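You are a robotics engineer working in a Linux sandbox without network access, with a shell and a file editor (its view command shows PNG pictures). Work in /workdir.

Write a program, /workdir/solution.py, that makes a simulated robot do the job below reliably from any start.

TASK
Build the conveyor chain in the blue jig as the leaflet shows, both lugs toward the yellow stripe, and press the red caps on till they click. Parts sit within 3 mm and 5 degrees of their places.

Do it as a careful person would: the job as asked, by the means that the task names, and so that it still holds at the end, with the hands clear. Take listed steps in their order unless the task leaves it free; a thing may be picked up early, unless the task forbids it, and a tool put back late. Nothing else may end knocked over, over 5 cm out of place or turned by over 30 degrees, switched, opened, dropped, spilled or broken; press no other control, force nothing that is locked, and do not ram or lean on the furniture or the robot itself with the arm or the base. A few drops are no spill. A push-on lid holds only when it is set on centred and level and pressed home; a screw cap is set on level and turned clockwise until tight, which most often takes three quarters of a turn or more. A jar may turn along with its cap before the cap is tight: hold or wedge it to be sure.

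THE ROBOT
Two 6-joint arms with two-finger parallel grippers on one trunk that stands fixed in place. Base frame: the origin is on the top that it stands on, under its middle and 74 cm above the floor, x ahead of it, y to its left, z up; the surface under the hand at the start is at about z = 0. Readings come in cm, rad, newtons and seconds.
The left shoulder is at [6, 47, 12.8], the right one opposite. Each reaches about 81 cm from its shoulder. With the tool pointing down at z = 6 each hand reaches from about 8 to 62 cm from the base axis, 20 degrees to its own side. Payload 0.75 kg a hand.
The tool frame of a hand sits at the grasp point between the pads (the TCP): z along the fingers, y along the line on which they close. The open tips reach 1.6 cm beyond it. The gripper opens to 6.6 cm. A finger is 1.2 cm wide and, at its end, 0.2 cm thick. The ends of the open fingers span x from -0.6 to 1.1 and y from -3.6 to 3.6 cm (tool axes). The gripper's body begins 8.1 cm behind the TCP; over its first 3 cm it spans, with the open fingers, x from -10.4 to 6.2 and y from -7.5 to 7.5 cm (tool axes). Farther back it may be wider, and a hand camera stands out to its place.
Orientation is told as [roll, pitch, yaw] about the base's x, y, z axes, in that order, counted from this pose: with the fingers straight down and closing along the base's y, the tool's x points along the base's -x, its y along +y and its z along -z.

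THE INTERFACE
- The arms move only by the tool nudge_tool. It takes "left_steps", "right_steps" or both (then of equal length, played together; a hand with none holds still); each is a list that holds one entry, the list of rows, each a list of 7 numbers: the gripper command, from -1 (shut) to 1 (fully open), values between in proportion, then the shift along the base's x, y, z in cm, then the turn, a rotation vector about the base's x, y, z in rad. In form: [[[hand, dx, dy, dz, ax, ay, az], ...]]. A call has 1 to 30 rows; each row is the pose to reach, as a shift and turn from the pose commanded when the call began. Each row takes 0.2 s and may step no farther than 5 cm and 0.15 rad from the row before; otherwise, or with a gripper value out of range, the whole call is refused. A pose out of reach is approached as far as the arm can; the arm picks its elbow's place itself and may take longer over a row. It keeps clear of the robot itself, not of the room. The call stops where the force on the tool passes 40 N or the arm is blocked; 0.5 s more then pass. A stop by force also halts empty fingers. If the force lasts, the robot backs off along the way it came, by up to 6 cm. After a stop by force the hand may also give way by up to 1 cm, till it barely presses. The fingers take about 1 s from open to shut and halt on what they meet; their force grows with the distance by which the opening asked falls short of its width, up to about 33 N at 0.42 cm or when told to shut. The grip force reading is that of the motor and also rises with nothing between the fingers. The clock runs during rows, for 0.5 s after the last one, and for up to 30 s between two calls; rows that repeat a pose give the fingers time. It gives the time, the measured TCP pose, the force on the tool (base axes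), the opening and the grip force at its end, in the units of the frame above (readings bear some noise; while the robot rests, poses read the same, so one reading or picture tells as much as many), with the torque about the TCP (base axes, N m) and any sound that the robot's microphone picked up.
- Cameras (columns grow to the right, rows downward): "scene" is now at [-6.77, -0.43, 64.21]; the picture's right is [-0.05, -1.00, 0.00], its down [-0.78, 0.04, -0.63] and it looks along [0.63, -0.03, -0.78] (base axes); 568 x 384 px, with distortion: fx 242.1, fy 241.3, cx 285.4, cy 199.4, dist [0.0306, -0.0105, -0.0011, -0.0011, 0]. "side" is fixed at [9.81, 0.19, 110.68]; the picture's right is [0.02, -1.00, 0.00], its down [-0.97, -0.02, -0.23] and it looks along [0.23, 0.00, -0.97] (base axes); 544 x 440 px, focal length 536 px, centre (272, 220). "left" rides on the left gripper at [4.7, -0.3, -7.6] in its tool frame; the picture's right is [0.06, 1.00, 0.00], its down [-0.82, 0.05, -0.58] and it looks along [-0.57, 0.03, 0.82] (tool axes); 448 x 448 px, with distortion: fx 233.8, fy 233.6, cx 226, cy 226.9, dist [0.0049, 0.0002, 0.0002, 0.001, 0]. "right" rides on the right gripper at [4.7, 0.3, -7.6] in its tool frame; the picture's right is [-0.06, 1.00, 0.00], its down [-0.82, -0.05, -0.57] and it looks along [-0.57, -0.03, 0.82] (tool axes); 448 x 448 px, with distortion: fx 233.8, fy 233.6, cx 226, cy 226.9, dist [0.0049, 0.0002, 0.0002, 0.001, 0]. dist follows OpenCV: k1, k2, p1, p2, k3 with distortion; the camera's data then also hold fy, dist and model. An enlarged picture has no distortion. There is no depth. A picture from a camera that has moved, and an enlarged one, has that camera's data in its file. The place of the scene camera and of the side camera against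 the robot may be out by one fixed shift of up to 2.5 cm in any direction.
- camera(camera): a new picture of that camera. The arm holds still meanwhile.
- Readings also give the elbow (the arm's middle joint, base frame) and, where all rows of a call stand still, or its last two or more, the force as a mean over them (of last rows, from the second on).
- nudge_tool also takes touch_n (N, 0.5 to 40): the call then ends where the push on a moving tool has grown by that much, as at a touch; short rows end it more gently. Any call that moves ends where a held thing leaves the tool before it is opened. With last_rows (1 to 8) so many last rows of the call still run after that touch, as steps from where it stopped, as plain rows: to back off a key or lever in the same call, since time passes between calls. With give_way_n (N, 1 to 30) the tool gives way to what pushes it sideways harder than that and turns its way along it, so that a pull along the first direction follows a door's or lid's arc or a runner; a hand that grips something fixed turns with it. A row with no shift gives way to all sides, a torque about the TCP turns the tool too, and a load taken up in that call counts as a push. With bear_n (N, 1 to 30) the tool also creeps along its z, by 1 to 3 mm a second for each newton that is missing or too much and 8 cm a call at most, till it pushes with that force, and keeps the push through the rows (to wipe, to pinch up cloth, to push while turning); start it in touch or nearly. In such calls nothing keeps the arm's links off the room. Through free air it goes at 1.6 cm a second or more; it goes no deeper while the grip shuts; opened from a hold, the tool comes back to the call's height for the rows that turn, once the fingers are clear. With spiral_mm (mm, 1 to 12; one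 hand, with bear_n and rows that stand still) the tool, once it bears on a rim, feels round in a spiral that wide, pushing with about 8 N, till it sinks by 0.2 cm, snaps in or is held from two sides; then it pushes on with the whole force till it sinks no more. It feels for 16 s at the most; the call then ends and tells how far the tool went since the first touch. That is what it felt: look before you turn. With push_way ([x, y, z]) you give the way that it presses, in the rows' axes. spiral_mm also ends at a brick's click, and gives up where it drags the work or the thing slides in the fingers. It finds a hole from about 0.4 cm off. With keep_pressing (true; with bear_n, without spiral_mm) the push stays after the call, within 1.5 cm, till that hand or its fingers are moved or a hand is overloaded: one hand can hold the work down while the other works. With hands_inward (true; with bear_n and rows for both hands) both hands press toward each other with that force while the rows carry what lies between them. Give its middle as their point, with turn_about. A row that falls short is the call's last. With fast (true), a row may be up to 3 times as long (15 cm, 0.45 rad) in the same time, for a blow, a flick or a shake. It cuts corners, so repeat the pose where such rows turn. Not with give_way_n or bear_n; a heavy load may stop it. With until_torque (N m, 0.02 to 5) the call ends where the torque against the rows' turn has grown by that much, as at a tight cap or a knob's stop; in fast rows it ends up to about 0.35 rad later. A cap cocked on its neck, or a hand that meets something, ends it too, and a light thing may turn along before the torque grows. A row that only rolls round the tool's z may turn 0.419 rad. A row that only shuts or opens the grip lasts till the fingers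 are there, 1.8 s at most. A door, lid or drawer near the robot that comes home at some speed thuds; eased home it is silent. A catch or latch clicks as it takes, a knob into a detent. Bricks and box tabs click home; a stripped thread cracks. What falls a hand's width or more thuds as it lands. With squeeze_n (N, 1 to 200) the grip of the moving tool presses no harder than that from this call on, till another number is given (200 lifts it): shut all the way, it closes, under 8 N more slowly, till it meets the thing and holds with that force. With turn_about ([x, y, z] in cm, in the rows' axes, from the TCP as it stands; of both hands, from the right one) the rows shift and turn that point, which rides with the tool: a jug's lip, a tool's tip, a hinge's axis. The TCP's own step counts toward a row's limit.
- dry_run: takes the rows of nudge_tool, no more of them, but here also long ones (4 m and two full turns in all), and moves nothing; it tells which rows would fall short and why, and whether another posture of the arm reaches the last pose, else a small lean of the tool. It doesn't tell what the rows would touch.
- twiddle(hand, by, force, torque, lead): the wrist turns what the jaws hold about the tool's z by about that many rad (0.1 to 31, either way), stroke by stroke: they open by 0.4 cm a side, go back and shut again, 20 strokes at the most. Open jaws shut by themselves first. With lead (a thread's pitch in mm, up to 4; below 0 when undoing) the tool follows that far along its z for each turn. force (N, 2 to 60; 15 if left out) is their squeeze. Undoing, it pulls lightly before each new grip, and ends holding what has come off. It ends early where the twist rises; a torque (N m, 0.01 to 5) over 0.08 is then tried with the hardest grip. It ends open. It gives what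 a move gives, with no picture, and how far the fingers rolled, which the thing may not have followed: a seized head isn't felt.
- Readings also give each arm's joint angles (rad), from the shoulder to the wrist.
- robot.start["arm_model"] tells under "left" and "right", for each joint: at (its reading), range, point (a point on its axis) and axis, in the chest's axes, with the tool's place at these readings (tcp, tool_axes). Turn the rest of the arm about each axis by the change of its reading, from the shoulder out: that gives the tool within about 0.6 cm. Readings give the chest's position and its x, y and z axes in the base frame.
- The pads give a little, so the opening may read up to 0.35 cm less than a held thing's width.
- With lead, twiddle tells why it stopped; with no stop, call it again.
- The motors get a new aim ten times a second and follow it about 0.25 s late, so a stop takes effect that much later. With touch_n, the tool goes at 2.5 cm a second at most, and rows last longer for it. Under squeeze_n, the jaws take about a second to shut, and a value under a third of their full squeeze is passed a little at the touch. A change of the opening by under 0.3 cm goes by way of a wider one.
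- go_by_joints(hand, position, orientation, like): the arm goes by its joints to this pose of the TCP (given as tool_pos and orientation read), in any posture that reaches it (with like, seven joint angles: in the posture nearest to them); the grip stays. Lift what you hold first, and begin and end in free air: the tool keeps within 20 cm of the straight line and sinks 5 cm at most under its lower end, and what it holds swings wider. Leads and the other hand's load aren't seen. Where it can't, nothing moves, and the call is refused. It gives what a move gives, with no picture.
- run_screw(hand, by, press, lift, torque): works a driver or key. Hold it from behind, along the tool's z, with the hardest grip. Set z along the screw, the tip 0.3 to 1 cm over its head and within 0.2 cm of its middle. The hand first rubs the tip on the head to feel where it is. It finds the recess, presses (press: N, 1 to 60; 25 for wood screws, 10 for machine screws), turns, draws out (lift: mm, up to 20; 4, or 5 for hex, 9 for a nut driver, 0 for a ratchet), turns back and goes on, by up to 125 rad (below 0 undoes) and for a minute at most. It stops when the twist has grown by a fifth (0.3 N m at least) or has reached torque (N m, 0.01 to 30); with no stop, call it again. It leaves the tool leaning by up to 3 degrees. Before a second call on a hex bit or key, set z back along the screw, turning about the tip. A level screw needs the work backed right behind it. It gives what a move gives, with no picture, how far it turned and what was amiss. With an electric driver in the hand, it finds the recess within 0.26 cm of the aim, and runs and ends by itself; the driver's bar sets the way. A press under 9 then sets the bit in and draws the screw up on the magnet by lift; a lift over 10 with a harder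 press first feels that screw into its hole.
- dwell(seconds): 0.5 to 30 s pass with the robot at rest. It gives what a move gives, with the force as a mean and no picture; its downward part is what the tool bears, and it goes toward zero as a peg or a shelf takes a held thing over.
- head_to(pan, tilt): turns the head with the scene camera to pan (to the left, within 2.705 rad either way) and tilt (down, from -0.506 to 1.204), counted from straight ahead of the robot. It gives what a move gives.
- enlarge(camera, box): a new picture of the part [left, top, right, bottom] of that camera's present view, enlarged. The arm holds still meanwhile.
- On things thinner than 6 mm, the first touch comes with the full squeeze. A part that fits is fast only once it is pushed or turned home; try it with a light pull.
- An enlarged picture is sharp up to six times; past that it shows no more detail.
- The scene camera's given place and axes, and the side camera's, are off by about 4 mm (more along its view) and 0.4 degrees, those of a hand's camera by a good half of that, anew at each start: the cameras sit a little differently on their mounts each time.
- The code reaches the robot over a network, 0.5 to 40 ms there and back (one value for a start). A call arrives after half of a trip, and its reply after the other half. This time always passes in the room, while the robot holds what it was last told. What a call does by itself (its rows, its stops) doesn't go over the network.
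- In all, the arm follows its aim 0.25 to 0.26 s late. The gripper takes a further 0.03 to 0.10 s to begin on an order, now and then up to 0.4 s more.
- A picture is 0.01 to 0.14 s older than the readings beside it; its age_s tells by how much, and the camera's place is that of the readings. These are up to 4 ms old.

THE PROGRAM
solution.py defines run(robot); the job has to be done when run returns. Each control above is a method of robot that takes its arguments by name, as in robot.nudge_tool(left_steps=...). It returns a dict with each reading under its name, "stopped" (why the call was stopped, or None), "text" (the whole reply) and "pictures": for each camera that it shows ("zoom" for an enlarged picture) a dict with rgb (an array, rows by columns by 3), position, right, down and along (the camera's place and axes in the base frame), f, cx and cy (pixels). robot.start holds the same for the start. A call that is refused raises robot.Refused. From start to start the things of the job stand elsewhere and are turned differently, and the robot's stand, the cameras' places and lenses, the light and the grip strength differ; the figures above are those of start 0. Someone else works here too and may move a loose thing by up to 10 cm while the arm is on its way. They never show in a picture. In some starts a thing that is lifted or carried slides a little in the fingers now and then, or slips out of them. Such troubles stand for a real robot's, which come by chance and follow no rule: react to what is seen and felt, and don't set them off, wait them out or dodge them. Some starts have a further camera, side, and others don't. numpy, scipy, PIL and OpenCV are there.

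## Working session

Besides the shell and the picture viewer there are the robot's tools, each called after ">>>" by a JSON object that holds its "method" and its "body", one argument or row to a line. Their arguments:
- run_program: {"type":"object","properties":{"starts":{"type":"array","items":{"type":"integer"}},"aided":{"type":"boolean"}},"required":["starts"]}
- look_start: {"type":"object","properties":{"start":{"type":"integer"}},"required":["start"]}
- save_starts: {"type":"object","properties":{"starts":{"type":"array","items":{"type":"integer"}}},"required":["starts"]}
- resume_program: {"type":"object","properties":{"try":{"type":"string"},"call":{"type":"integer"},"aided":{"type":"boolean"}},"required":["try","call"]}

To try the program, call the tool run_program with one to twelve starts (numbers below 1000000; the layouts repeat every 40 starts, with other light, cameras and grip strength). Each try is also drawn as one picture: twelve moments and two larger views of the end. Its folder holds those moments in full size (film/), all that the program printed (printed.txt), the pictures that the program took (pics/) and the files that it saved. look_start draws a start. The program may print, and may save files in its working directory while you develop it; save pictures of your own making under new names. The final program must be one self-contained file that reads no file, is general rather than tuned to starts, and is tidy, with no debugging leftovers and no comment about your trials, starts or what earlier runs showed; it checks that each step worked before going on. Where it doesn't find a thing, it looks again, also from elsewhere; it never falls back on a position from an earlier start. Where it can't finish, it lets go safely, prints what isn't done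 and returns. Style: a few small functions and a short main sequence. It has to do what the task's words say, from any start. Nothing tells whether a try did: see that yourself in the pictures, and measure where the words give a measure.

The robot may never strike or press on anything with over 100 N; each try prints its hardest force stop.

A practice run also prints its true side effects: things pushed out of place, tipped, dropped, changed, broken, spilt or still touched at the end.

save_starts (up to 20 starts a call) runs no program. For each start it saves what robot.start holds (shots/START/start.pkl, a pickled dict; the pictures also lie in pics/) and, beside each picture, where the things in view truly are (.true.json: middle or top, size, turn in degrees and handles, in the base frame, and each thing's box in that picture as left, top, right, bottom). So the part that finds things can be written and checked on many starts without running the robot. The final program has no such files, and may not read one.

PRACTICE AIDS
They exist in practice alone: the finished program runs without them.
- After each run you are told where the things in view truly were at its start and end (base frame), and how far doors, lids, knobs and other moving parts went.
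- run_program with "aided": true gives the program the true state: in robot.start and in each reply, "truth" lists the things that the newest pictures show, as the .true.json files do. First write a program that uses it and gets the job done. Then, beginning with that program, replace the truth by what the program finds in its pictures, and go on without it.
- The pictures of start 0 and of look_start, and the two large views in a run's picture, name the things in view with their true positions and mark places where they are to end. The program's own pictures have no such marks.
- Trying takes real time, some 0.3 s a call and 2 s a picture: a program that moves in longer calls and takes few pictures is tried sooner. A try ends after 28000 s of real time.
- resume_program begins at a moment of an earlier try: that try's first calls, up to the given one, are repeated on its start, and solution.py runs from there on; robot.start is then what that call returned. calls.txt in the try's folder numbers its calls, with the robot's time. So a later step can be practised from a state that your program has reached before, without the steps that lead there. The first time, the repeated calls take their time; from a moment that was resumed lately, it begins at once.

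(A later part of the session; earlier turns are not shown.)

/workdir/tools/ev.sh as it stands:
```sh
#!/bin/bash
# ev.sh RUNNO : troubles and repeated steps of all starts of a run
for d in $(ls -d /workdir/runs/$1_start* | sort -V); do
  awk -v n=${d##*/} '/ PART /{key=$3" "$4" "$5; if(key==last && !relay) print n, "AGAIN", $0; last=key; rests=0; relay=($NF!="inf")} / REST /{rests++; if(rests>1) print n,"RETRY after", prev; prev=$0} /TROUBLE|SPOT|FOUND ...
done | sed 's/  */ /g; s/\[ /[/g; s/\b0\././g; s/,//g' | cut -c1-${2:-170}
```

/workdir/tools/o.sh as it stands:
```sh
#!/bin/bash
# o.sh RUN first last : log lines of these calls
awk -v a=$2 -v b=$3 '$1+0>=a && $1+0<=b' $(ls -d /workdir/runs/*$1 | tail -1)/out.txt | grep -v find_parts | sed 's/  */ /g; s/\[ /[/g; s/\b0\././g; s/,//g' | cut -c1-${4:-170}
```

```bash
cd /workdir && bash tools/o.sh 022_start130 693 704 260; cat src/60_bench.py
```

```text
 693 l move 1121.90 [36.53 3.93 10. ] [-.11 .07 -. .03 .1 -.04] w 6.59 F [-1.2 -.3 -3.1]
 693 ROUTE 4.24 4.80
 694 l move 1127.40 [30.09 17.55 11.71] [.2 -.07 .71 .38 -.29 .2 ] w 6.59 F [3.3 -5.6 .9]
 695 fit find_lying 295 .31 [-2.25 3.6 -.07 -.06 .71 -.46] z -.07
 695 fit find_lying 292 .17 [-2.18 4.51 .06 .22 -.94 -5.24] z .06
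 695 fit find_lying 206 .41 [2.46 -.21 -.02 -.19 .03 -5.95] z -.02
 695 fit find_lying 305 .71 [.75 .39 -.02 .6 -.08 -2.16] z -.02
 695 fit find_lying 171 .44 [2.59 .92 -.03 -.6 .56 3.08] z -.03
 695 fit find_lying 302 .15 [-2.6 1.96 .03 .57 1.01 -1.49] z .03
 695 fit find_lying 295 .31 [-2.25 3.6 -.07 -.06 .71 -.46] z -.07
 695 fit find_lying 292 .17 [-2.18 4.51 .06 .22 -.94 -5.24] z .06
 695 fit find_lying 305 .71 [.75 .39 -.01 .39 -.38 27.69] z -.01
 695 fit find_lying 305 .71 [.75 .39 -.01 .54 -.2 -2.15] z -.01
 695 fit find_lying 171 .44 [2.59 .93 -.03 -.51 .39 3.25] z -.03
 695 fit find_lying 302 .15 [-2.6 1.96 .03 .57 1.01 -1.49] z .03
 695 fit find_lying 292 .30 [-1.13 3.47 -.38 .1 18.27 8.74] z 1.02
 695 fit find_lying 291 .18 [-1.13 4.38 -.18 -9.78 -1.13 -4.54] z 1.22
 695 fit find_lying 305 .71 [1.64 .8 -1.43 .7 -.24 27.75] z -.03
 695 fit find_lying 338 .72 [1.65 .79 -1.4 .6 -2.62 -2.2 ] z .00
 695 fit find_lying 304 .23 [-.17 .32 -.62 6.34 2.99 1.36] z .78
 695 fit find_lying 301 .20 [-1.64 1.46 .43 -3.77 -1.28 -8.82] z 1.83
 695 fit find_lying 292 .30 [-1.13 3.47 -.38 .11 18.28 8.74] z 1.02
 695 fit find_lying 291 .18 [-1.14 4.39 -.2 -9.66 -1.36 -4.63] z 1.20
 695 fit find_lying 305 .71 [1.64 .81 -1.44 .45 -. 27.8 ] z -.04
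 695 fit find_lying 338 .72 [1.65 .8 -1.41 .58 -2.54 -2.19] z -.01
 695 fit find_lying 172 .36 [3.41 1.18 -.91 -5.05 .18 2.24] z .49
 695 fit find_lying 302 .20 [-1.64 1.45 .43 -3.25 -1.07 -8.8 ] z 1.83
 695 fit find_lying 291 .32 [-1.64 3.76 -.89 -5.89 14.24 -2.06] z .11
 695 fit find_lying 175 .30 [4.13 -1.38 -.08 .2 -.17 -9.91] z .92
 695 fit find_lying 204 .39 [2.96 .16 -.45 2. 4.83 -2.77] z .55
 695 fit find_lying 340 .72 [1.41 .68 -1.03 1.17 11.18 -2.05] z -.03
 695 fit find_lying 287 .30 [2.89 1.13 -.31 -8. 3.81 -4.28] z .69
 695 fit find_lying 138 .33 [4.56 3.06 -.15 -4.28 5.89 16.41] z .85
 695 fit find_lying 292 .32 [-1.57 3.74 -.83 -6.72 8.44 -4.94] z .17
 695 fit find_lying 174 .30 [4.13 -1.38 -.08 .2 -.16 -9.91] z .92
 695 fit find_lying 204 .39 [2.96 .16 -.45 2. 4.83 -2.77] z .55
 695 fit find_lying 340 .72 [1.41 .68 -1.03 1.17 11.18 -2.05] z -.03
 695 fit find_lying 304 .29 [3.04 .96 .16 -5.59 2.04 -.13] z 1.16
 695 fit find_lying 144 .34 [4.55 2.97 -.04 -7.08 8.8 16.05] z .96
 695 fit find_lying 292 .30 [-1.39 3.31 .13 .52 2.04 9.51] z 1.13
 695 fit find_lying 294 .17 [-1.78 4.3 .4 -.33 5.96 -.03] z 1.40
 695 fit find_lying 303 .70 [1.37 .69 -1.02 5.51 -13.93 27.27] z -.02
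 695 fit find_lying 303 .70 [1.37 .68 -1.01 .55 -14.19 -2.23] z -.01
 695 fit find_lying 166 .34 [3.29 1.08 -.5 -3.53 -10.61 6.76] z .50
 695 fit find_lying 292 .18 [-1.96 1.28 .58 -7.58 -3. -5.37] z 1.58
 695 fit find_lying 292 .30 [-1.39 3.31 .13 .52 2.04 9.51] z 1.13
 695 fit find_lying 294 .17 [-1.73 4.29 .49 -.43 4.21 .11] z 1.49
 695 fit find_lying 303 .70 [1.37 .69 -1.02 5.51 -13.93 27.27] z -.02
 695 fit find_lying 303 .70 [1.37 .68 -1.01 .55 -14.19 -2.23] z -.01
 695 fit find_lying 166 .34 [3.29 1.08 -.49 -3.55 -10.66 6.69] z .51
 695 fit find_lying 292 .18 [-1.96 1.28 .58 -7.61 -2.94 -5.36] z 1.58
 695 fit find_lying 292 .30 [-.93 3.52 -.58 -.53 19.01 9.18] z 1.12
 695 fit find_lying 290 .18 [-.94 4.39 -.29 -11.32 .46 -3.57] z 1.41
 695 fit find_lying 304 .32 [1.77 1.13 -.64 10.09 -3.97 26.52] z 1.06
 695 fit find_lying 338 .72 [1.84 .88 -1.69 .49 -2.43 -2.2 ] z .01
 695 fit find_lying 293 .32 [3.46 1. -.39 -8.45 -2.4 .17] z 1.31
 695 fit find_lying 302 .20 [-1.45 1.54 .16 -3.52 -1.68 -8.86] z 1.86
 695 fit find_lying 292 .30 [-.93 3.52 -.57 -.45 19.04 9.14] z 1.13
 695 fit find_lying 290 .18 [-.94 4.39 -.29 -11.32 .46 -3.57] z 1.41
 695 fit find_lying 304 .50 [1.73 .81 -1.17 -6.61 1.13 25.88] z .53
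 695 fit find_lying 305 .71 [1.83 .88 -1.69 .5 -.71 -2.14] z .01
 695 fit find_lying 304 .23 [.02 .4 -.89 6.17 3.72 1.38] z .81
 695 fit find_lying 298 .19 [-1.45 1.51 .21 -4.53 -.64 -8.71] z 1.91
 695 fit find_lying 290 .23 [-.39 3.14 -.04 3.88 -3.95 -10.02] z 2.96
 695 fit find_lying 179 .22 [-4.98 1.53 -.67 -4.76 .19 2.31] z 2.33
 695 fit find_lying 300 .18 [3.41 .74 -.06 -.46 11.88 -2.81] z 2.94
 695 fit find_lying 303 .66 [2.7 1.27 -2.99 -.62 14.38 -2.98] z .01
 695 fit find_lying 295 .23 [3.74 1.14 -.51 -6.22 -1.76 -3.57] z 2.49
 695 fit find_lying 303 .20 [-.09 1.94 .8 .19 12.12 1.4 ] z 3.80
 695 fit find_lying 290 .23 [-.39 3.14 -.04 3.88 -3.95 -10.03] z 2.96
 695 fit find_lying 179 .22 [-4.99 1.53 -.68 -4.79 .22 2.33] z 2.32
 695 fit find_lying 300 .18 [3.41 .74 -.06 -.45 11.89 -2.81] z 2.94
 695 fit find_lying 303 .66 [2.7 1.27 -2.99 -.63 14.38 -2.98] z .01
 695 fit find_lying 295 .23 [3.74 1.14 -.51 -6.23 -1.74 -3.57] z 2.49
 695 fit find_lying 303 .20 [-.09 1.94 .8 .17 12.12 1.39] z 3.80
 695 fit find_lying 293 .28 [-.04 3.37 -.12 7.47 2.02 9.15] z 2.88
 695 fit find_lying 293 .22 [.01 3.04 -.29 -2.17 2.21 -11.73] z 2.71
 695 fit find_lying 290 .39 [2.22 1.01 -.52 -10.86 -3.61 21.77] z 2.48
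 695 fit find_lying 294 .48 [2.46 .99 -2. -4.53 -14.12 -2.61] z 1.00
 695 fit find_lying 290 .23 [-.33 .33 1.35 -2.88 -4.51 18.68] z 4.35
 695 fit find_lying 289 .24 [-.28 .31 1.43 -12.14 -5.51 -8.02] z 4.43
 695 fit find_lying 293 .28 [-.04 3.37 -.12 7.47 2.02 9.15] z 2.88
 695 fit find_lying 293 .22 [.01 3.04 -.29 -2.17 2.21 -11.73] z 2.71
 695 fit find_lying 290 .39 [2.22 1.01 -.52 -10.86 -3.61 21.77] z 2.48
 695 fit find_lying 294 .48 [2.46 .99 -2. -4.53 -14.12 -2.61] z 1.00
 695 fit find_lying 290 .23 [-.33 .33 1.33 -3.28 -4.55 18.66] z 4.33
 695 fit find_lying 289 .24 [-.28 .31 1.43 -12.14 -5.52 -8.03] z 4.43
 695 fit find_lying 293 .16 [.56 3.14 -1.12 -.25 -12.76 .77] z 3.28
 695 fit find_lying 293 .11 [.76 4.04 -.05 6.41 -2.2 .51] z 4.35
 695 fit find_lying 206 .20 [-3.12 .85 -.5 -13.51 2.66 8.48] z 3.90
 695 fit find_lying 330 .29 [2.87 .86 -.83 -14.03 -3.86 -4.43] z 3.57
 695 fit find_lying 299 .22 [.58 .88 -.01 2.18 -1.02 13.87] z 4.39
 695 fit find_lying 300 .23 [.84 .73 1.01 -.6 -5.13 -13.2 ] z 5.41
 695 fit find_lying 293 .16 [.56 3.14 -1.12 -.25 -12.77 .77] z 3.28
 695 fit find_lying 293 .11 [.76 4.04 -.06 6.29 -2.24 .5 ] z 4.34
 695 fit find_lying 206 .21 [-3.11 .86 -.5 -13.93 3.12 8.63] z 3.90
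 695 fit find_lying 330 .29 [2.87 .86 -.83 -14.02 -3.87 -4.43] z 3.57
 695 fit find_lying 299 .22 [.5 .93 -.22 3.02 -1.69 12.97] z 4.18
 695 fit find_lying 301 .23 [.84 .73 1.01 -.6 -5.14 -13.2 ] z 5.41
 695 SPOT [29.89 17.62] .00 [30.63 18.01 -.02 .01 -.01 1.53]
 695 PART inner plate 0 [30.63 18.01 -.02] left 3.97 [. . 180.] 3.99
 695 ROUTE 6.23 7.66
 696 l move 1145.70 [30.75 18. 10.3 ] [.13 .07 .3 -.39 -.29 .2 ] w 6.59 F [.0 -1.6 2.5]
 697 l settle 1147.30 [30.57 17.91 7.33] [-.05 -.02 .42 -.48 -.19 -.13] w 6.59 F [1.3 -.8 2.9]
 698 fit learn 336 .71 [.07 -.3 -.02 .46 -.2 -.02] z -.04
 699 l move 1149.40 [30.72 17.71 2.35] [.03 .04 -.06 -.09 .04 .22] w 3.99 F [1.4 -.8 2.1]
 700 l settle 1150.90 [30.74 17.81 1.85] [.06 .13 -.06 .11 -.07 .18] w 3.99 F [1.0 .1 1.7]
 701 fit pick 301 .64 [.13 -.09 .05 .02 .21 .15] z .01
 702 l settle 1152.60 [31.16 17.67 1.38] [.36 -.16 .87 -.76 -.59 .16] w 3.97 F [-2.1 3.7 19.5]
 702 PRINT Looking again as something is in the way of the left hand.
 702 TROUBLE something is in the way of the left hand
 703 l move 1154.70 [31.15 17.76 10. ] [-.01 .09 . -.08 -.31 -.02] w 3.99 F [-.2 .5 -3.3]
 703 ROUTE 7.02 6.11
 704 l move 1158.60 [24.89 40.14 23.36] [-.11 .14 .36 .01 -.7 -.19] w 3.99 F [-1.2 -.3 -4.3]
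# ---------------------------------------------------------------- what is known of the bench

def behind(view, shape, place, margin=0.05):
    """A test for the points that a thing hides in a view."""
    back = inverse(place)
    return lambda points: shape.hides(apply(back, points), (back @ view.camera)[:3, 3], margin)


def either(*tests):
    return lambda points: np.any([test(points) for test in tests], axis=0)


def blocks(shape, place):
    """A shape's solids as obstacles: (pose, half sizes, rounding of the upright edges)."""
    return [(place @ shift(x, y, (bottom + top) / 2), (length, width, (top - bottom) / 2 + 0.1), rounding)
            for x, y, length, width, rounding, bottom, top, _ in shape.solids]


class Obstacles:
    """Things to keep clear of, and poses of the hand that led to trouble."""

    def __init__(self, boxes, shunned=()):
        self.shunned = shunned
        places, sizes, roundings = zip(*boxes)
        self.backs = np.array([inverse(place) for place in places])
        self.sizes, self.roundings = np.array(sizes)[:, None], np.array(roundings)[:, None]

    def distance(self, points):
        out = np.abs(points @ self.backs[:, :3, :3].transpose(0, 2, 1) + self.backs[:, None, :3, 3]) - self.sizes
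        aside = np.hypot(*np.maximum(out[..., :2], 0).transpose(2, 0, 1)) + np.minimum(out[..., :2].max(2), 0) - self.roundings
        both = np.array([aside, out[..., 2]])
        return (np.hypot(*np.maximum(both, 0)) + np.minimum(both.max(0), 0)).min(0)


class Bench:
    """The jig, the parts built into it (in its frame) and the loose parts, as the scene camera places them."""

    def __init__(self, robot):
        self.robot, self.arms = robot, [Arm(robot, "left"), Arm(robot, "right")]
        self.jig = self.leaflet = self.eye = None
        self.built, self.tried, self.loose, self.rack, self.overviews = [], [], [], [], []
        self.stale = True  # whether the loose parts have to be found anew
        self.shunned = []  # poses of the hand that led to trouble
        self.pegs = {seat: np.array([seat * PITCH, 0]) for seat in ROLLER.seats}

    def chain(self):
        shape = JIG
        for kind, seat in self.built:
            shape = shape.plus(kind.shape, self.seat(kind, seat))
        return shape

    def seat(self, kind, seat):
        """A part's place in the jig's frame, by the pins and posts as they were last seen."""
        if kind in ROUND:
            return shift(*self.pegs[seat], kind.level)
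        first, last = self.pegs[seat - 0.5], self.pegs[seat + 0.5]
        return shift(*(first + last) / 2, kind.level) @ turn("z", np.arctan2(*(last - first)[::-1]))

    def build_in(self, kind, seat, found):
        """Notes that a part is in, and where the pins stand by its pose."""
        self.built.append((kind, seat))
        for end in (-0.5, 0.5):
            if kind is PIN_LINK:
                self.pegs[seat + end] = apply(found, (end * PITCH, 0, 0))[:2]
            elif kind is BUSH_LINK and abs(seat + end) < 2:
                self.pegs[seat + end] = np.array([(seat + end) * PITCH, apply(found, (end * PITCH, 0, 0))[1]])
                self.pegs[seat + 3 * end][0] = (seat + 3 * end) * PITCH

    def open_seats(self, kind):
        return [seat for seat in kind.seats if (kind, seat) not in self.built]

    def missing(self):
        have = [part.kind for part in self.loose]
        return [kind for kind in KINDS for _ in range(len(self.open_seats(kind)) - have.count(kind))]

    def barred(self, view):
        """A test for the points that lie in a fixture, or behind the leaflet in a view."""
        sheet = apply(self.leaflet, [(-21, 0, 0), (21, 0, 0), (21, 19, 33), (-21, 19, 33)]) - view.camera[:3, 3]
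        normals, fixtures = np.cross(sheet, np.roll(sheet, 1, axis=0)), Obstacles(self.fixtures())
        return lambda points: ((points - view.camera[:3, 3]) @ normals.T > 0).all(1) | (fixtures.distance(points) < 0)

    def covered(self, view):
        return either(behind(view, self.chain(), self.jig), self.barred(view))

    def fixtures(self):
        """The fixed things around the jig and the robot's own fixed parts, as obstacles."""
        x, y = self.jig[:2, 3]
        leaflet = self.leaflet @ turn("x", -np.pi / 6) @ shift(0, 8, 19), (21, 8, 19), 0
        walls = (self.leaflet @ shift(y=30), (100, 10, 100), 0), (shift(y=y - 75), (100, 10, 100), 0)
        sill, tray = (shift(y=y - 72), (100, 10, 12), 0), (shift(x + 2.3, y + 50.5), (5.7, 7.5, 4), 0)
        pole = (shift(), (0, 0, 3), 5.5), (shift(-6), (5, 0, 70), 4)
        bases = [(shift(*arm.shoulder[:2] + arm.errors[6:8]), (0, 0, top), radius)
                 for arm in self.arms for top, radius in ((2, 10.2), (8, 7), (20, 5))]
        return [leaflet, *walls, sill, tray, *pole, *bases]

    def obstacles(self, without=None):
        boxes = self.fixtures() + self.rack + blocks(self.chain(), self.jig)
        for part in self.loose:
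            if part is not without:
                boxes += blocks(part.kind.shape, part.pose)
        return Obstacles(boxes, self.shunned)

    def scene_views(self):
        """Views of the table from the head, with their heights counted from the jig's foot."""
        for pan in 0.0, 0.25, -0.25:
            view = panorama(self.robot, pan)
            if self.jig is None:
                jig = find_jig(view)
                if jig is None:
                    continue
                self.eye = view.camera[:3, 3] - (0, 0, jig[2, 3])
                self.jig = shift(*jig[:2, 3]) @ turn("z", heading(jig))
            view.camera[2, 3] = self.eye[2]
            if self.leaflet is None:
                self.leaflet = find_leaflet(view, self.jig)
            if not pan or not self.overviews:
                self.overviews[1:] = [view]
            yield view

    def search(self, views):
        """Goes through the views till every part is accounted for."""
        for view in views:
            self.loose += find_parts(view, self.missing(), self.loose, self.covered(view))
            if not self.missing():
                break

    def parts(self):
        return self.loose + [Part(kind, self.jig @ self.seat(kind, seat)) for kind, seat in self.built]

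    def traces(self, kind):
        first, latest = self.overviews[0], self.overviews[-1]
        return find_traces(first, latest, kind, self.parts(), self.barred(latest))

    def has_room(self, part):
        """Whether a part can lie where it seems to: neither in the jig nor in the place of a known part."""
        sunk = Obstacles(blocks(self.chain(), self.jig)).distance(part.core()) < -0.3
        offsets = [(part.core().mean(0) - other.core().mean(0)) * (1, 1, 0.6) for other in self.parts()]
        return sunk.mean() < 0.15 and all(np.linalg.norm(offset) > 1.1 for offset in offsets)

    def identify(self, view, kind, spot):
        """Notes the part if a close view shows it near a spot: on the table or the rack, leaning on the jig or on top of it."""
        levels = [(0, 0)] + [(kind.stock, 0)] * (kind.stock > 0)
        if (abs(apply(inverse(self.jig), (*spot, 0)))[:2] - kind.radius < (21, 4)).all():
            levels += [(1, -0.3), (1, 0.3), (1.7, 0)] + [(3, -0.5), (3, 0.5), (4.4, 0)] * (kind is not PIN_LINK)
        ray = (self.eye - (*spot, 1)) / (self.eye[2] - 1)
        places = [(pose((*spot, 0) + z * ray) @ turn("y", slope), 6 if z else 1.3) for z, slope in levels]
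        self.loose += find_lying(view, kind, places, self.covered(view), self.has_room)
```

```bash
cd /workdir && sed -n '/^class Handle/,$p' src/20_shapes.py; sed -n 12,30p src/70_task.py; ls runs/022_start130/pics | tail -3; grep -n "JIG =" -A8 src/20_shapes.py | head -30
```

```text
class Handle:
    """A way to hold a part. Its angles are in degrees."""
    middle: tuple           # the point of the part between the fingers
    width: float
    bottom: float           # the height to which the fingertips reach down
    angles: tuple = (90,)   # the hand's turns about it from which its camera sees the part
    tilts: tuple = UPRIGHT  # the hand's tilts against the part; above 0 they bring the camera over it

    @property
    def opening(self):
        return max(self.width + 1.2, 3.0)


@dataclass(eq=False)
class Kind:
    name: str
    shape: Shape
    radius: float
    turns: int          # in how many turns about the upright it looks the same
    seats: tuple        # its places along the jig, in pitches
    level: float        # the height of its underside there
    depth: float        # how far it slides down there, from the top of what guides it
    face: float         # the height of its flat top face
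    tint: tuple         # that face against the table: log ratios of red, of blue and of brightness
    handles: tuple      # the first is for building it in, the others for when it has fallen over
    rolls: tuple = ()   # its turns about x, in degrees, in which it can lie fallen over
    stock: float = 0.0  # the height at which it is supplied


PIN_LINK = Kind("pin link", PIN_SHAPE, 4.55, 2, (-1, 1), JIG_TOP, 0.4, PLATE, (0.17, 0.04, 0.2),
                (Handle((-HALF, 0, 2.2), 0.8, 0.8, SIDEWAYS), Handle((-HALF, 0, 2.2), 0.8, 0.8, (-90, 90), STEEP)), (104,))
BUSH_LINK = Kind("bush link", BUSH_SHAPE, 4.55, 2, (2, -2, 0), JIG_TOP + 0.4, 4.1, PLATE, (0.15, 0.13, -0.7),
                 (Handle((-HALF, 0, 1.4), 1.6, 0.6, SIDEWAYS), Handle((-HALF, 0, 1.6), 1.6, 0.6, (-90, 90), STEEP),
                  Handle((0, 0, 0.6), 2.8, 0, (0, 180), (180,))), (108, 180))
ROLLER = Kind("roller", ROLLER_SHAPE, 1.7, 24, (-2.5, -1.5, -0.5, 0.5, 1.5, 2.5), JIG_TOP + 0.8, 2.3, 1.8, (0.15, 0.04, 0.8),
              (Handle((0, 0, 0.9), 3.4, 0.2), Handle((0, 0, 0.9), 3.4, -0.1, tilts=STEEP)), (90,))
INNER_PLATE = Kind("inner plate", INNER_SHAPE, 4.55, 2, (2, 0, -2), JIG_TOP + 2.7, 0.4, PLATE, (0.14, 0.12, -0.45),
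                   (Handle((0, 0, 0.2), 2.8, -0.7, (0,)),), stock=1.4)
LUG_PLATE = Kind("lug plate", LUG_SHAPE, 4.55, 1, (-1, 1), JIG_TOP + 3.1, 1.4, PLATE, (0.32, -0.6, 0.1),
                 (Handle((0, 2.2, 1.5), 0.4, 0.65, (0, 180)), Handle((0, 2.2, 1.3), 3.0, 0.4, (-90, 90), STEEP)), (-90, 146))
CAP = Kind("cap", CAP_SHAPE, 0.8, 24, (-1.5, -0.5, 0.5, 1.5), JIG_TOP + 3.8, 0.7, 1.245, (1.2, 0.05, -0.4),
           (Handle((0, 0, 0.7), 1.6, 0.2), Handle((0, 0, 0.7), 1.6, -0.2, tilts=STEEP)), (90, 180))
KINDS = PIN_LINK, BUSH_LINK, ROLLER, INNER_PLATE, LUG_PLATE, CAP
ROUND = ROLLER, CAP


@dataclass(eq=False)
class Part:
    kind: Kind
    pose: np.ndarray
    slack: float = 0.0  # the doubt about its tilt in degrees; none where it is known to stand upright and level

    def leeway(self, aside=0.35, turned=3.5):
        """How far its pose may be off, in the table's axes."""
        return spread(aside, aside, 0.07 * self.slack, self.slack, self.slack, turned * (self.kind not in ROUND or lean(self.pose) > 0.5))

    def core(self):
        return apply(self.pose, self.kind.shape.core())

    def spine(self):
        """Points along the middle line of its top face."""
        return apply(self.pose, [(x * (self.kind not in ROUND), 0, self.kind.face) for x in np.linspace(-HALF, HALF, 7)])
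    if goal[2, 3] <= CRUISE:
        arm.settle(goal, 0.8)


def park(bench, arm):
    if np.linalg.norm(difference(arm.home, arm.hand)[:3]) > 6:
        travel(bench, arm, arm.home)
        if np.linalg.norm(difference(arm.home, arm.hand)[:3]) > 1.4:
            arm.aim = arm.joints - SAG


def calibrate(bench, arm):
    """Lets an arm learn its errors from a few looks at the jig."""
    x, y = bench.jig[:2, 3]
    looks = []
    for dx, dy, z, angle in (0, 15, 11, 1.7), (2, 14, 10, 3.1), (0, 15, 10, 4.6):
        travel(bench, arm, shift(x + dx, y + arm.sign * dy, z) @ turn("z", arm.sign * angle))
        looks.append((arm.joints, arm.look(apply(arm.hand, (1, 0, -4)), 9)))
    arm.check_mount([view for _, view in looks])
986_zoom.png
987_zoom.json
987_zoom.png
141:JIG = jig_shape()
142-PIN_SHAPE = link_shape([(0.28, 4.5), (0.4, 4.3)], [(0.4, PLATE, 4.3)])
143-BUSH_SHAPE = link_shape([(0.78, 2.3), (0.68, 2.6), (0.43, 2.65), (0.43, 0)], [(0.78, PLATE, 2.3), (0.68, 2.3, 2.6)])
144-INNER_SHAPE = link_shape([(0.83, PLATE), (0.73, 0.3), (0.73, 0.1)], hole=0.73)
145-LUG_SHAPE = lug_plate_shape()
146-ROLLER_SHAPE = Shape([circle(0, *ring) for ring in ((1.7, 0.1), (1.7, 1.78), (1.6, 1.88), (0.94, 1.88), (0.84, 1.78), (0.84, 0.1))],
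147-                     [post(0, 1.7, 0.1, 1.78, 0.84)])
148-CAP_SHAPE = Shape([circle(0, *ring) for ring in ((0.42, 0), (0.816, 0.03), (0.816, 1.245), (0.51, 1.45))], [post(0, 0.816, 0, 1.245)])
149-LEAFLET = Shape([line((-20.9, 0, 0), (20.9, 0, 0))] + [line((x, 0, 0), (x, 12, 20.8)) for x in (-20.9, 20.9)])
```

```bash
cd /workdir && bash tools/ev.sh 022 150 | grep -v none | grep -v start130 | cut -c10- | head -120
```

```text
92 41 TROUBLE the pin link slipped out of the fingers
92 61 SPOT [8.22 32.55] .14 [7.84 32.37 -.09 -. .02 -.12]
92 AGAIN 61 PART pin link -1 [7.84 32.37 -.09] left 1.25 [20. 90. .] inf
92 190 TROUBLE the bush link is not seen where it should be
92 205 SPOT [38.02 22.94] .01 [38.05 23.03 .08 .01 -. -1.31]
92 AGAIN 205 PART bush link 0 [38.05 23.03 .08] left .07 [. 90. 180.] inf
92 273 TROUBLE the roller slipped out of the fingers
92 293 SPOT [38.87 -7.09] .04 [38.82 -7.03 .07 -. . -. ]
92 363 TROUBLE the roller slipped out of the fingers
92 414 SPOT [31. -29.25] .00 [29.5 -28.9 1.78 1.2 1.26 1.24]
92 AGAIN 414 PART roller .50 [29.5 -28.9 1.78] left inf [-25. 90. 120.] inf
92 414 RESCUE -1.04 right [29.5 -28.9 1.78 1.2 1.26 1.24] [. . . -.78 .78 1.43]
92 454 SPOT [17.89 3.68] .01 [17.96 3.49 .11 -.01 -. -. ]
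92 725 TROUBLE the cap slipped out of the fingers
92 746 SPOT [21.46 -8.31] .00 [21.55 -8.27 .07 .02 .01 -. ]
93 61 TROUBLE the pin link is not seen where it should be
93 76 SPOT [24.52 4.63] .00 [24.33 5.05 .12 .01 -.02 2.6 ]
93 AGAIN 76 PART pin link 1 [24.33 5.05 .12] left .15 [10. 90. .] inf
93 RETRY after 131 REST bush link [-.06 .01 3.82 .01 .21 -.07]
93 624 TROUBLE the lug plate slipped out of the fingers
93 645 SPOT [17.77 -1.75] .00 [17.77 -1.91 .09 . -.03 -2.33]
93 AGAIN 645 PART lug plate -1 [17.77 -1.91 .09] left .01 [. 180. .] inf
93 686 TROUBLE the lug plate slipped out of the fingers
93 707 SPOT [28.29 -12.63] .00 [28.2 -12.65 .02 .02 .02 1.24]
93 AGAIN 707 PART lug plate 1 [28.2 -12.65 .02] right .08 [10. 180. .] inf
93 RETRY after 727 REST lug plate [-.01 -.01 1.3 -.1 .1 .35]
120 97 TROUBLE the bush link slipped out of the fingers
120 118 SPOT [44.38 -.53] .14 [44.52 -.31 -.14 . .01 .28]
120 RETRY after 195 REST bush link [.11 .06 4.08 .51 -.26 -.02]
120 392 TROUBLE the roller slipped out of the fingers
120 413 SPOT [59.14 -24.71] .15 [59.07 -24.62 .08 . .02 . ]
120 AGAIN 413 PART roller .50 [59.07 -24.62 .08] right .39 [20. 90. 30.] inf
120 520 TROUBLE the inner plate slipped out of the fingers
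120 535 SPOT [44.1 33.84] .00 [44. 33.77 1.32 -.03 .03 -1.85]
120 737 TROUBLE the cap slipped out of the fingers
120 782 SPOT [16.11 2.06] .00 [15.82 1.71 .98 1.53 -.32 -.32]
120 782 RESCUE -.63 right [15.82 1.71 .98 1.53 -.32 -.32] [. . . .94 -.94 1.36]
120 824 SPOT [18.36 1.41] .00 [18.39 1.29 .11 -.03 .01 -. ]
123 41 TROUBLE the pin link slipped out of the fingers
123 60 SPOT [12.13 9.22] .00 [11.75 9.47 -.01 -.01 .02 -1.42]
123 AGAIN 60 PART pin link -1 [11.75 9.47 -.01] left .01 [. 90. .] inf
123 186 TROUBLE the bush link slipped out of the fingers
123 239 SPOT [6.5 5.75] .21 [8.72 4.46 1.44 1.71 -.94 -.68]
123 AGAIN 239 PART bush link 0 [8.72 4.46 1.44] left inf [-25. -100. .] inf
123 239 RESCUE 1.50 left [8.72 4.46 1.44 1.71 -.94 -.68] [. . . 1.55 -1.55 .95]
123 244 TROUBLE something is in the way of the left hand
123 295 SPOT [6.5 5.75] .23 [8.72 4.42 1.44 1.71 -.95 -.68]
123 AGAIN 295 PART bush link 0 [8.72 4.42 1.44] left inf [-25. -100. .] inf
123 295 RESCUE 2.55 left [8.72 4.42 1.44 1.71 -.95 -.68] [. . . -1.69 -1.69 -.81]
123 300 TROUBLE something is in the way of the left hand
123 352 SPOT [6.25 5.5 ] .43 [8.38 4.02 1.47 1.69 -.93 -.7 ]
123 AGAIN 352 PART bush link 0 [8.38 4.02 1.47] left inf [-25. -100. .] inf
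123 352 RESCUE 3.59 left [8.38 4.02 1.47 1.69 -.93 -.7 ] [. . . 1.69 -1.69 .81]
123 358 TROUBLE something is in the way of the left hand
123 409 SPOT [6.25 5.5 ] .43 [8.32 3.87 1.47 1.68 -.93 -.7 ]
123 AGAIN 409 PART bush link 0 [8.32 3.87 1.47] left inf [-25. -100. .] inf
123 409 RESCUE 4.54 left [8.32 3.87 1.47 1.68 -.93 -.7 ] [. . . -1.83 -1.83 -.65]
123 414 TROUBLE something is in the way of the left hand
123 466 SPOT [6. 4.75] .59 [8.03 3.43 1.48 1.69 -.93 -.7 ]
123 AGAIN 466 PART bush link 0 [8.03 3.43 1.48] left inf [-25. -100. .] inf
123 466 RESCUE 4.88 left [8.03 3.43 1.48 1.69 -.93 -.7 ] [. . . 1.55 -1.55 .95]
123 473 TROUBLE something is in the way of the left hand
123 524 SPOT [6. 4.75] .59 [7.99 3.42 1.47 1.69 -.93 -.7 ]
123 AGAIN 524 PART bush link 0 [7.99 3.42 1.47] left inf [-25. -100. .] inf
123 524 RESCUE 5.24 left [7.99 3.42 1.47 1.69 -.93 -.7 ] [. . . 1.83 1.83 -.65]
123 529 TROUBLE something is in the way of the left hand
123 580 SPOT [5.75 4.5 ] .67 [8.13 3.01 1.54 1.7 -.97 -.68]
123 AGAIN 580 PART bush link 0 [8.13 3.01 1.54] left inf [-25. -100. .] inf
123 580 RESCUE 5.94 left [8.13 3.01 1.54 1.7 -.97 -.68] [. . . -1.96 1.96 .47]
123 590 TROUBLE the fingers missed the bush link
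123 632 TROUBLE the left arm fell short (out of reach)
123 684 SPOT [7.25 -1.75] .22 [5.79 .08 1.47 1.82 -.56 -.37]
123 AGAIN 684 PART bush link 0 [5.79 .08 1.47] left inf [-25. -100. .] inf
123 684 RESCUE 6.85 left [5.79 .08 1.47 1.82 -.56 -.37] [. . . 1.96 1.96 -.47]
123 691 TROUBLE the left arm fell short (out of reach)
125 40 TROUBLE the pin link slipped out of the fingers
125 60 SPOT [26.66 31.17] .00 [26.28 30.99 -.03 -.02 .02 -1.42]
125 AGAIN 60 PART pin link -1 [26.28 30.99 -.03] left .01 [. -90. 180.] inf
125 95 TROUBLE the pin link slipped out of the fingers
125 116 SPOT [12.78 24.13] .00 [12.61 24.23 -.03 .02 .01 .79]
125 AGAIN 116 PART pin link 1 [12.61 24.23 -.03] left .25 [-12. -90. .] inf
125 228 TROUBLE the bush link slipped out of the fingers
125 249 SPOT [17.74 10.1 ] .00 [17.85 10.24 .03 .02 .01 -1.95]
125 AGAIN 249 PART bush link 0 [17.85 10.24 .03] left .05 [. 90. .] inf
125 595 TROUBLE the lug plate slipped out of the fingers
125 616 SPOT [26.72 9.63] .00 [26.76 9.69 -. .01 -.02 -1.9 ]
125 AGAIN 616 PART lug plate -1 [26.76 9.69 -. ] left .01 [. . .] inf
125 688 TROUBLE the cap slipped out of the fingers
125 709 SPOT [26.88 .1 ] .04 [26.73 -.06 .1 -.03 .04 . ]
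128 AGAIN 58 PART pin link -1 [36.44 10.43 1.72] left .01 [. 90. .] inf
128 152 TROUBLE the bush link slipped out of the fingers
128 172 SPOT [46.42 18.25] .00 [46.5 18.06 -.01 .01 -. -1.86]
128 AGAIN 172 PART bush link -2 [46.5 18.06 -.01] left .07 [. 90. 180.] inf
128 519 TROUBLE the inner plate slipped out of the fingers
128 539 SPOT [50.16 33.24] .00 [50.09 33.08 1.29 -.04 .02 -1.54]
128 AGAIN 539 PART inner plate 0 [50.09 33.08 1.29] left .01 [. . .] inf
128 627 TROUBLE the lug plate slipped out of the fingers
128 649 SPOT [17.57 -.14] .00 [17.27 -.17 -.05 -.01 .01 -.1 ]
128 AGAIN 649 PART lug plate -1 [17.27 -.17 -.05] left .11 [. . .] inf
138 68 TROUBLE the held pin link is not seen where it should be
138 94 SPOT [16.28 -3.93] .00 [16.4 -4.03 .01 -. -. .13]
138 AGAIN 94 PART pin link 1 [16.4 -4.03 .01] right .01 [. 90. 180.] inf
138 135 TROUBLE the bush link slipped out of the fingers
138 185 SPOT [23.5 -40. ] .03 [22.49 -38.68 1.52 1.84 -.51 -.36]
138 AGAIN 185 PART bush link 2 [22.49 -38.68 1.52] left inf [-25. -100. .] inf
138 185 RESCUE 1.32 right [22.49 -38.68 1.52 1.84 -.51 -.36] [. . . 1.55 -1.55 .95]
138 190 TROUBLE something is in the way of the right hand
138 241 SPOT [23.5 -40. ] .05 [22.32 -39. 1.53 1.82 -.5 -.38]
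138 AGAIN 241 PART bush link 2 [22.32 -39. 1.53] left inf [-25. -100. .] inf
138 241 RESCUE 1.44 right [22.32 -39. 1.53 1.82 -.5 -.38] [. . . 1.55 1.55 -.95]
138 246 TROUBLE something is in the way of the right hand
138 297 SPOT [23.5 -40. ] .05 [22.61 -38.83 1.53 1.85 -.51 -.37]
138 AGAIN 297 PART bush link 2 [22.61 -38.83 1.53] left inf [-25. -100. .] inf
138 297 RESCUE 2.20 right [22.61 -38.83 1.53 1.85 -.51 -.37] [. . . -1.55 -1.55 -.95]
138 302 TROUBLE something is in the way of the right hand
138 353 SPOT [23.5 -40. ] .06 [22.6 -38.95 1.55 1.84 -.51 -.37]
138 AGAIN 353 PART bush link 2 [22.6 -38.95 1.55] left inf [-25. -100. .] inf
138 353 RESCUE 2.58 right [22.6 -38.95 1.55 1.84 -.51 -.37] [. . . 1.4 -1.4 1.07]
138 360 TROUBLE something is in the way of the right hand
138 411 SPOT [23.5 -39.5] .06 [22.78 -38.8 1.56 1.86 -.43 -.31]
```

```bash
cd /workdir && bash tools/o.sh 022_start138 186 190 200 | grep -v find_lying; bash tools/o.sh 022_start138 242 246 200 | grep -v find_lying; bash tools/o.sh 022_start138 354 360 200 | grep -v find_lying; bash tools/ev.sh 022 150 | grep -v none | grep start138 | cut -c10- | tail -n +21 | head -40; ls runs/022_start138/pics | sed -n 1,3p; grep -n "STEEP\|^UPRIGHT\|^SIDEWAYS" src/20_shapes.py | head -3
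```

```text
 186 r move 278.40 [24.91 -40.87 10.54] [.04 -.07 .54 .49 -.96 -.49] w 6.60 F [3.7 1.6 1.1]
 187 r settle 279.90 [24.86 -40.84 7.42] [-. -.04 .14 .22 -.15 -.1 ] w 6.60 F [.2 .6 2.3]
 188 fit learn 323 .54 [-.07 -.07 -.19 -4.04 3.53 -.08] z 1.33
 189 r move 281.90 [24.68 -41.26 2.83] [.08 .11 .12 .31 -.11 .17] w 3.01 F [-.5 -.6 5.9]
 190 r settle 283.40 [24.83 -41.17 2.79] [.31 .29 .56 .58 -.41 .31] w 3.08 F [-2.0 3.1 23.6]
 190 PRINT Looking again as something is in the way of the right hand.
 190 TROUBLE something is in the way of the right hand
 242 r move 369.80 [25.09 -40.78 10.46] [.24 .23 .46 .29 -.95 -.17] w 6.60 F [4.1 3.1 1.5]
 243 r settle 371.30 [24.99 -40.8 7.33] [.14 .22 .07 .15 -.03 .05] w 6.60 F [-.3 .4 2.6]
 244 fit learn 258 .70 [.08 .1 .04 -.41 -.41 -.03] z 1.53
 245 r move 373.70 [24.46 -41.57 2.97] [. -.02 .1 .1 -.06 .11] w 2.99 F [.3 .6 2.9]
 246 r settle 375.30 [24.64 -41.47 2.82] [.23 .16 .44 .16 -.7 .2 ] w 3.04 F [-3.2 .5 19.3]
 246 PRINT Looking again as something is in the way of the right hand.
 246 TROUBLE something is in the way of the right hand
 354 r move 559.80 [24.5 -42.28 10.61] [.17 -.04 .61 .05 -1.36 .01] w 6.60 F [4.3 1.1 2.3]
 355 r settle 561.30 [24.37 -42.32 7.6 ] [.04 -.08 .21 .06 -.33 -.04] w 6.60 F [.2 1.2 3.5]
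 356 fit learn 314 .67 [-.14 .1 .1 -.5 .19 -.34] z 1.62
 357 r move 563.30 [24.36 -41.91 2.97] [. -.04 -.01 -.08 -.13 .38] w 2.99 F [1.2 -.5 2.3]
 358 r settle 564.90 [24.52 -42.01 2.48] [.16 -.16 -.01 .07 -.22 -.01] w 2.99 F [-.5 1.8 2.4]
 359 fit pick 239 .61 [-.13 .03 .08 -.1 .22 .12] z 1.56
 360 r settle 566.50 [24.81 -41.81 1.57] [.34 .1 .54 .08 -.66 .01] w 3.04 F [-7.6 -3.9 29.3]
 360 PRINT Looking again as something is in the way of the right hand.
 360 TROUBLE something is in the way of the right hand
138 411 SPOT [23.5 -39.5] .06 [22.78 -38.8 1.56 1.86 -.43 -.31]
138 AGAIN 411 PART bush link 2 [22.78 -38.8 1.56] left inf [-25. -100. .] inf
138 411 RESCUE 2.66 right [22.78 -38.8 1.56 1.86 -.43 -.31] [. . . 1.25 1.25 -1.18]
138 452 SPOT [17.14 -.7 ] .00 [17.16 -.68 .14 .01 -. 1.04]
138 AGAIN 452 PART bush link 2 [17.16 -.68 .14] right .07 [. -90. .] inf
138 626 TROUBLE the roller is not seen where it should be
138 686 TROUBLE the roller slipped out of the fingers
138 AGAIN 738 PART roller -.50 [47.49 -67.06 1.75] left inf [-25. 90. 120.] inf
138 738 RESCUE 53.90 right [47.49 -67.06 1.75 1.44 . . ] [. . . -1.69 1.69 .81]
138 738 TROUBLE the roller is out of reach
138 AGAIN 790 PART roller -.50 [18.63 -45.93 . ] right 5.12 [28. 90. 165.] 5.15
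138 RETRY after 840 REST roller [-.23 . 1.97 -.07 .5 .13]
138 RETRY after 849 REST roller [-.27 .08 1.91 .17 .73 -.08]
138 RETRY after 858 REST roller [-.27 .18 1.93 .23 .91 -.23]
138 866 TROUBLE the roller does not go in
138 960 TROUBLE no further roller is found
138 1006 TROUBLE no further roller is found
138 1053 TROUBLE no further roller is found
138 1098 TROUBLE no further roller is found
138 1145 TROUBLE no further roller is found
138 1192 TROUBLE no further roller is found
138 1237 TROUBLE no further roller is found
138 1284 TROUBLE no further roller is found
138 1331 SPOT [53.25 -66. ] 5.30 [51.89 -67.02 1.74 1.36 . . ]
138 1331 RESCUE 55.10 right [51.89 -67.02 1.74 1.36 . . ] [. . . -1.55 1.55 .95]
138 1331 TROUBLE the roller is out of reach
138 1376 TROUBLE no further roller is found
000_left.json
000_left.png
000_right.json
151:SIDEWAYS = (-100, -90, -70, -50, 50, 70, 90, 100)
152:UPRIGHT = (-25, -12, 0, 10, 20, 28, 35)
153:STEEP = tuple(side * tilt for side in (-1, 1) for tilt in range(45, 181, 12))
```

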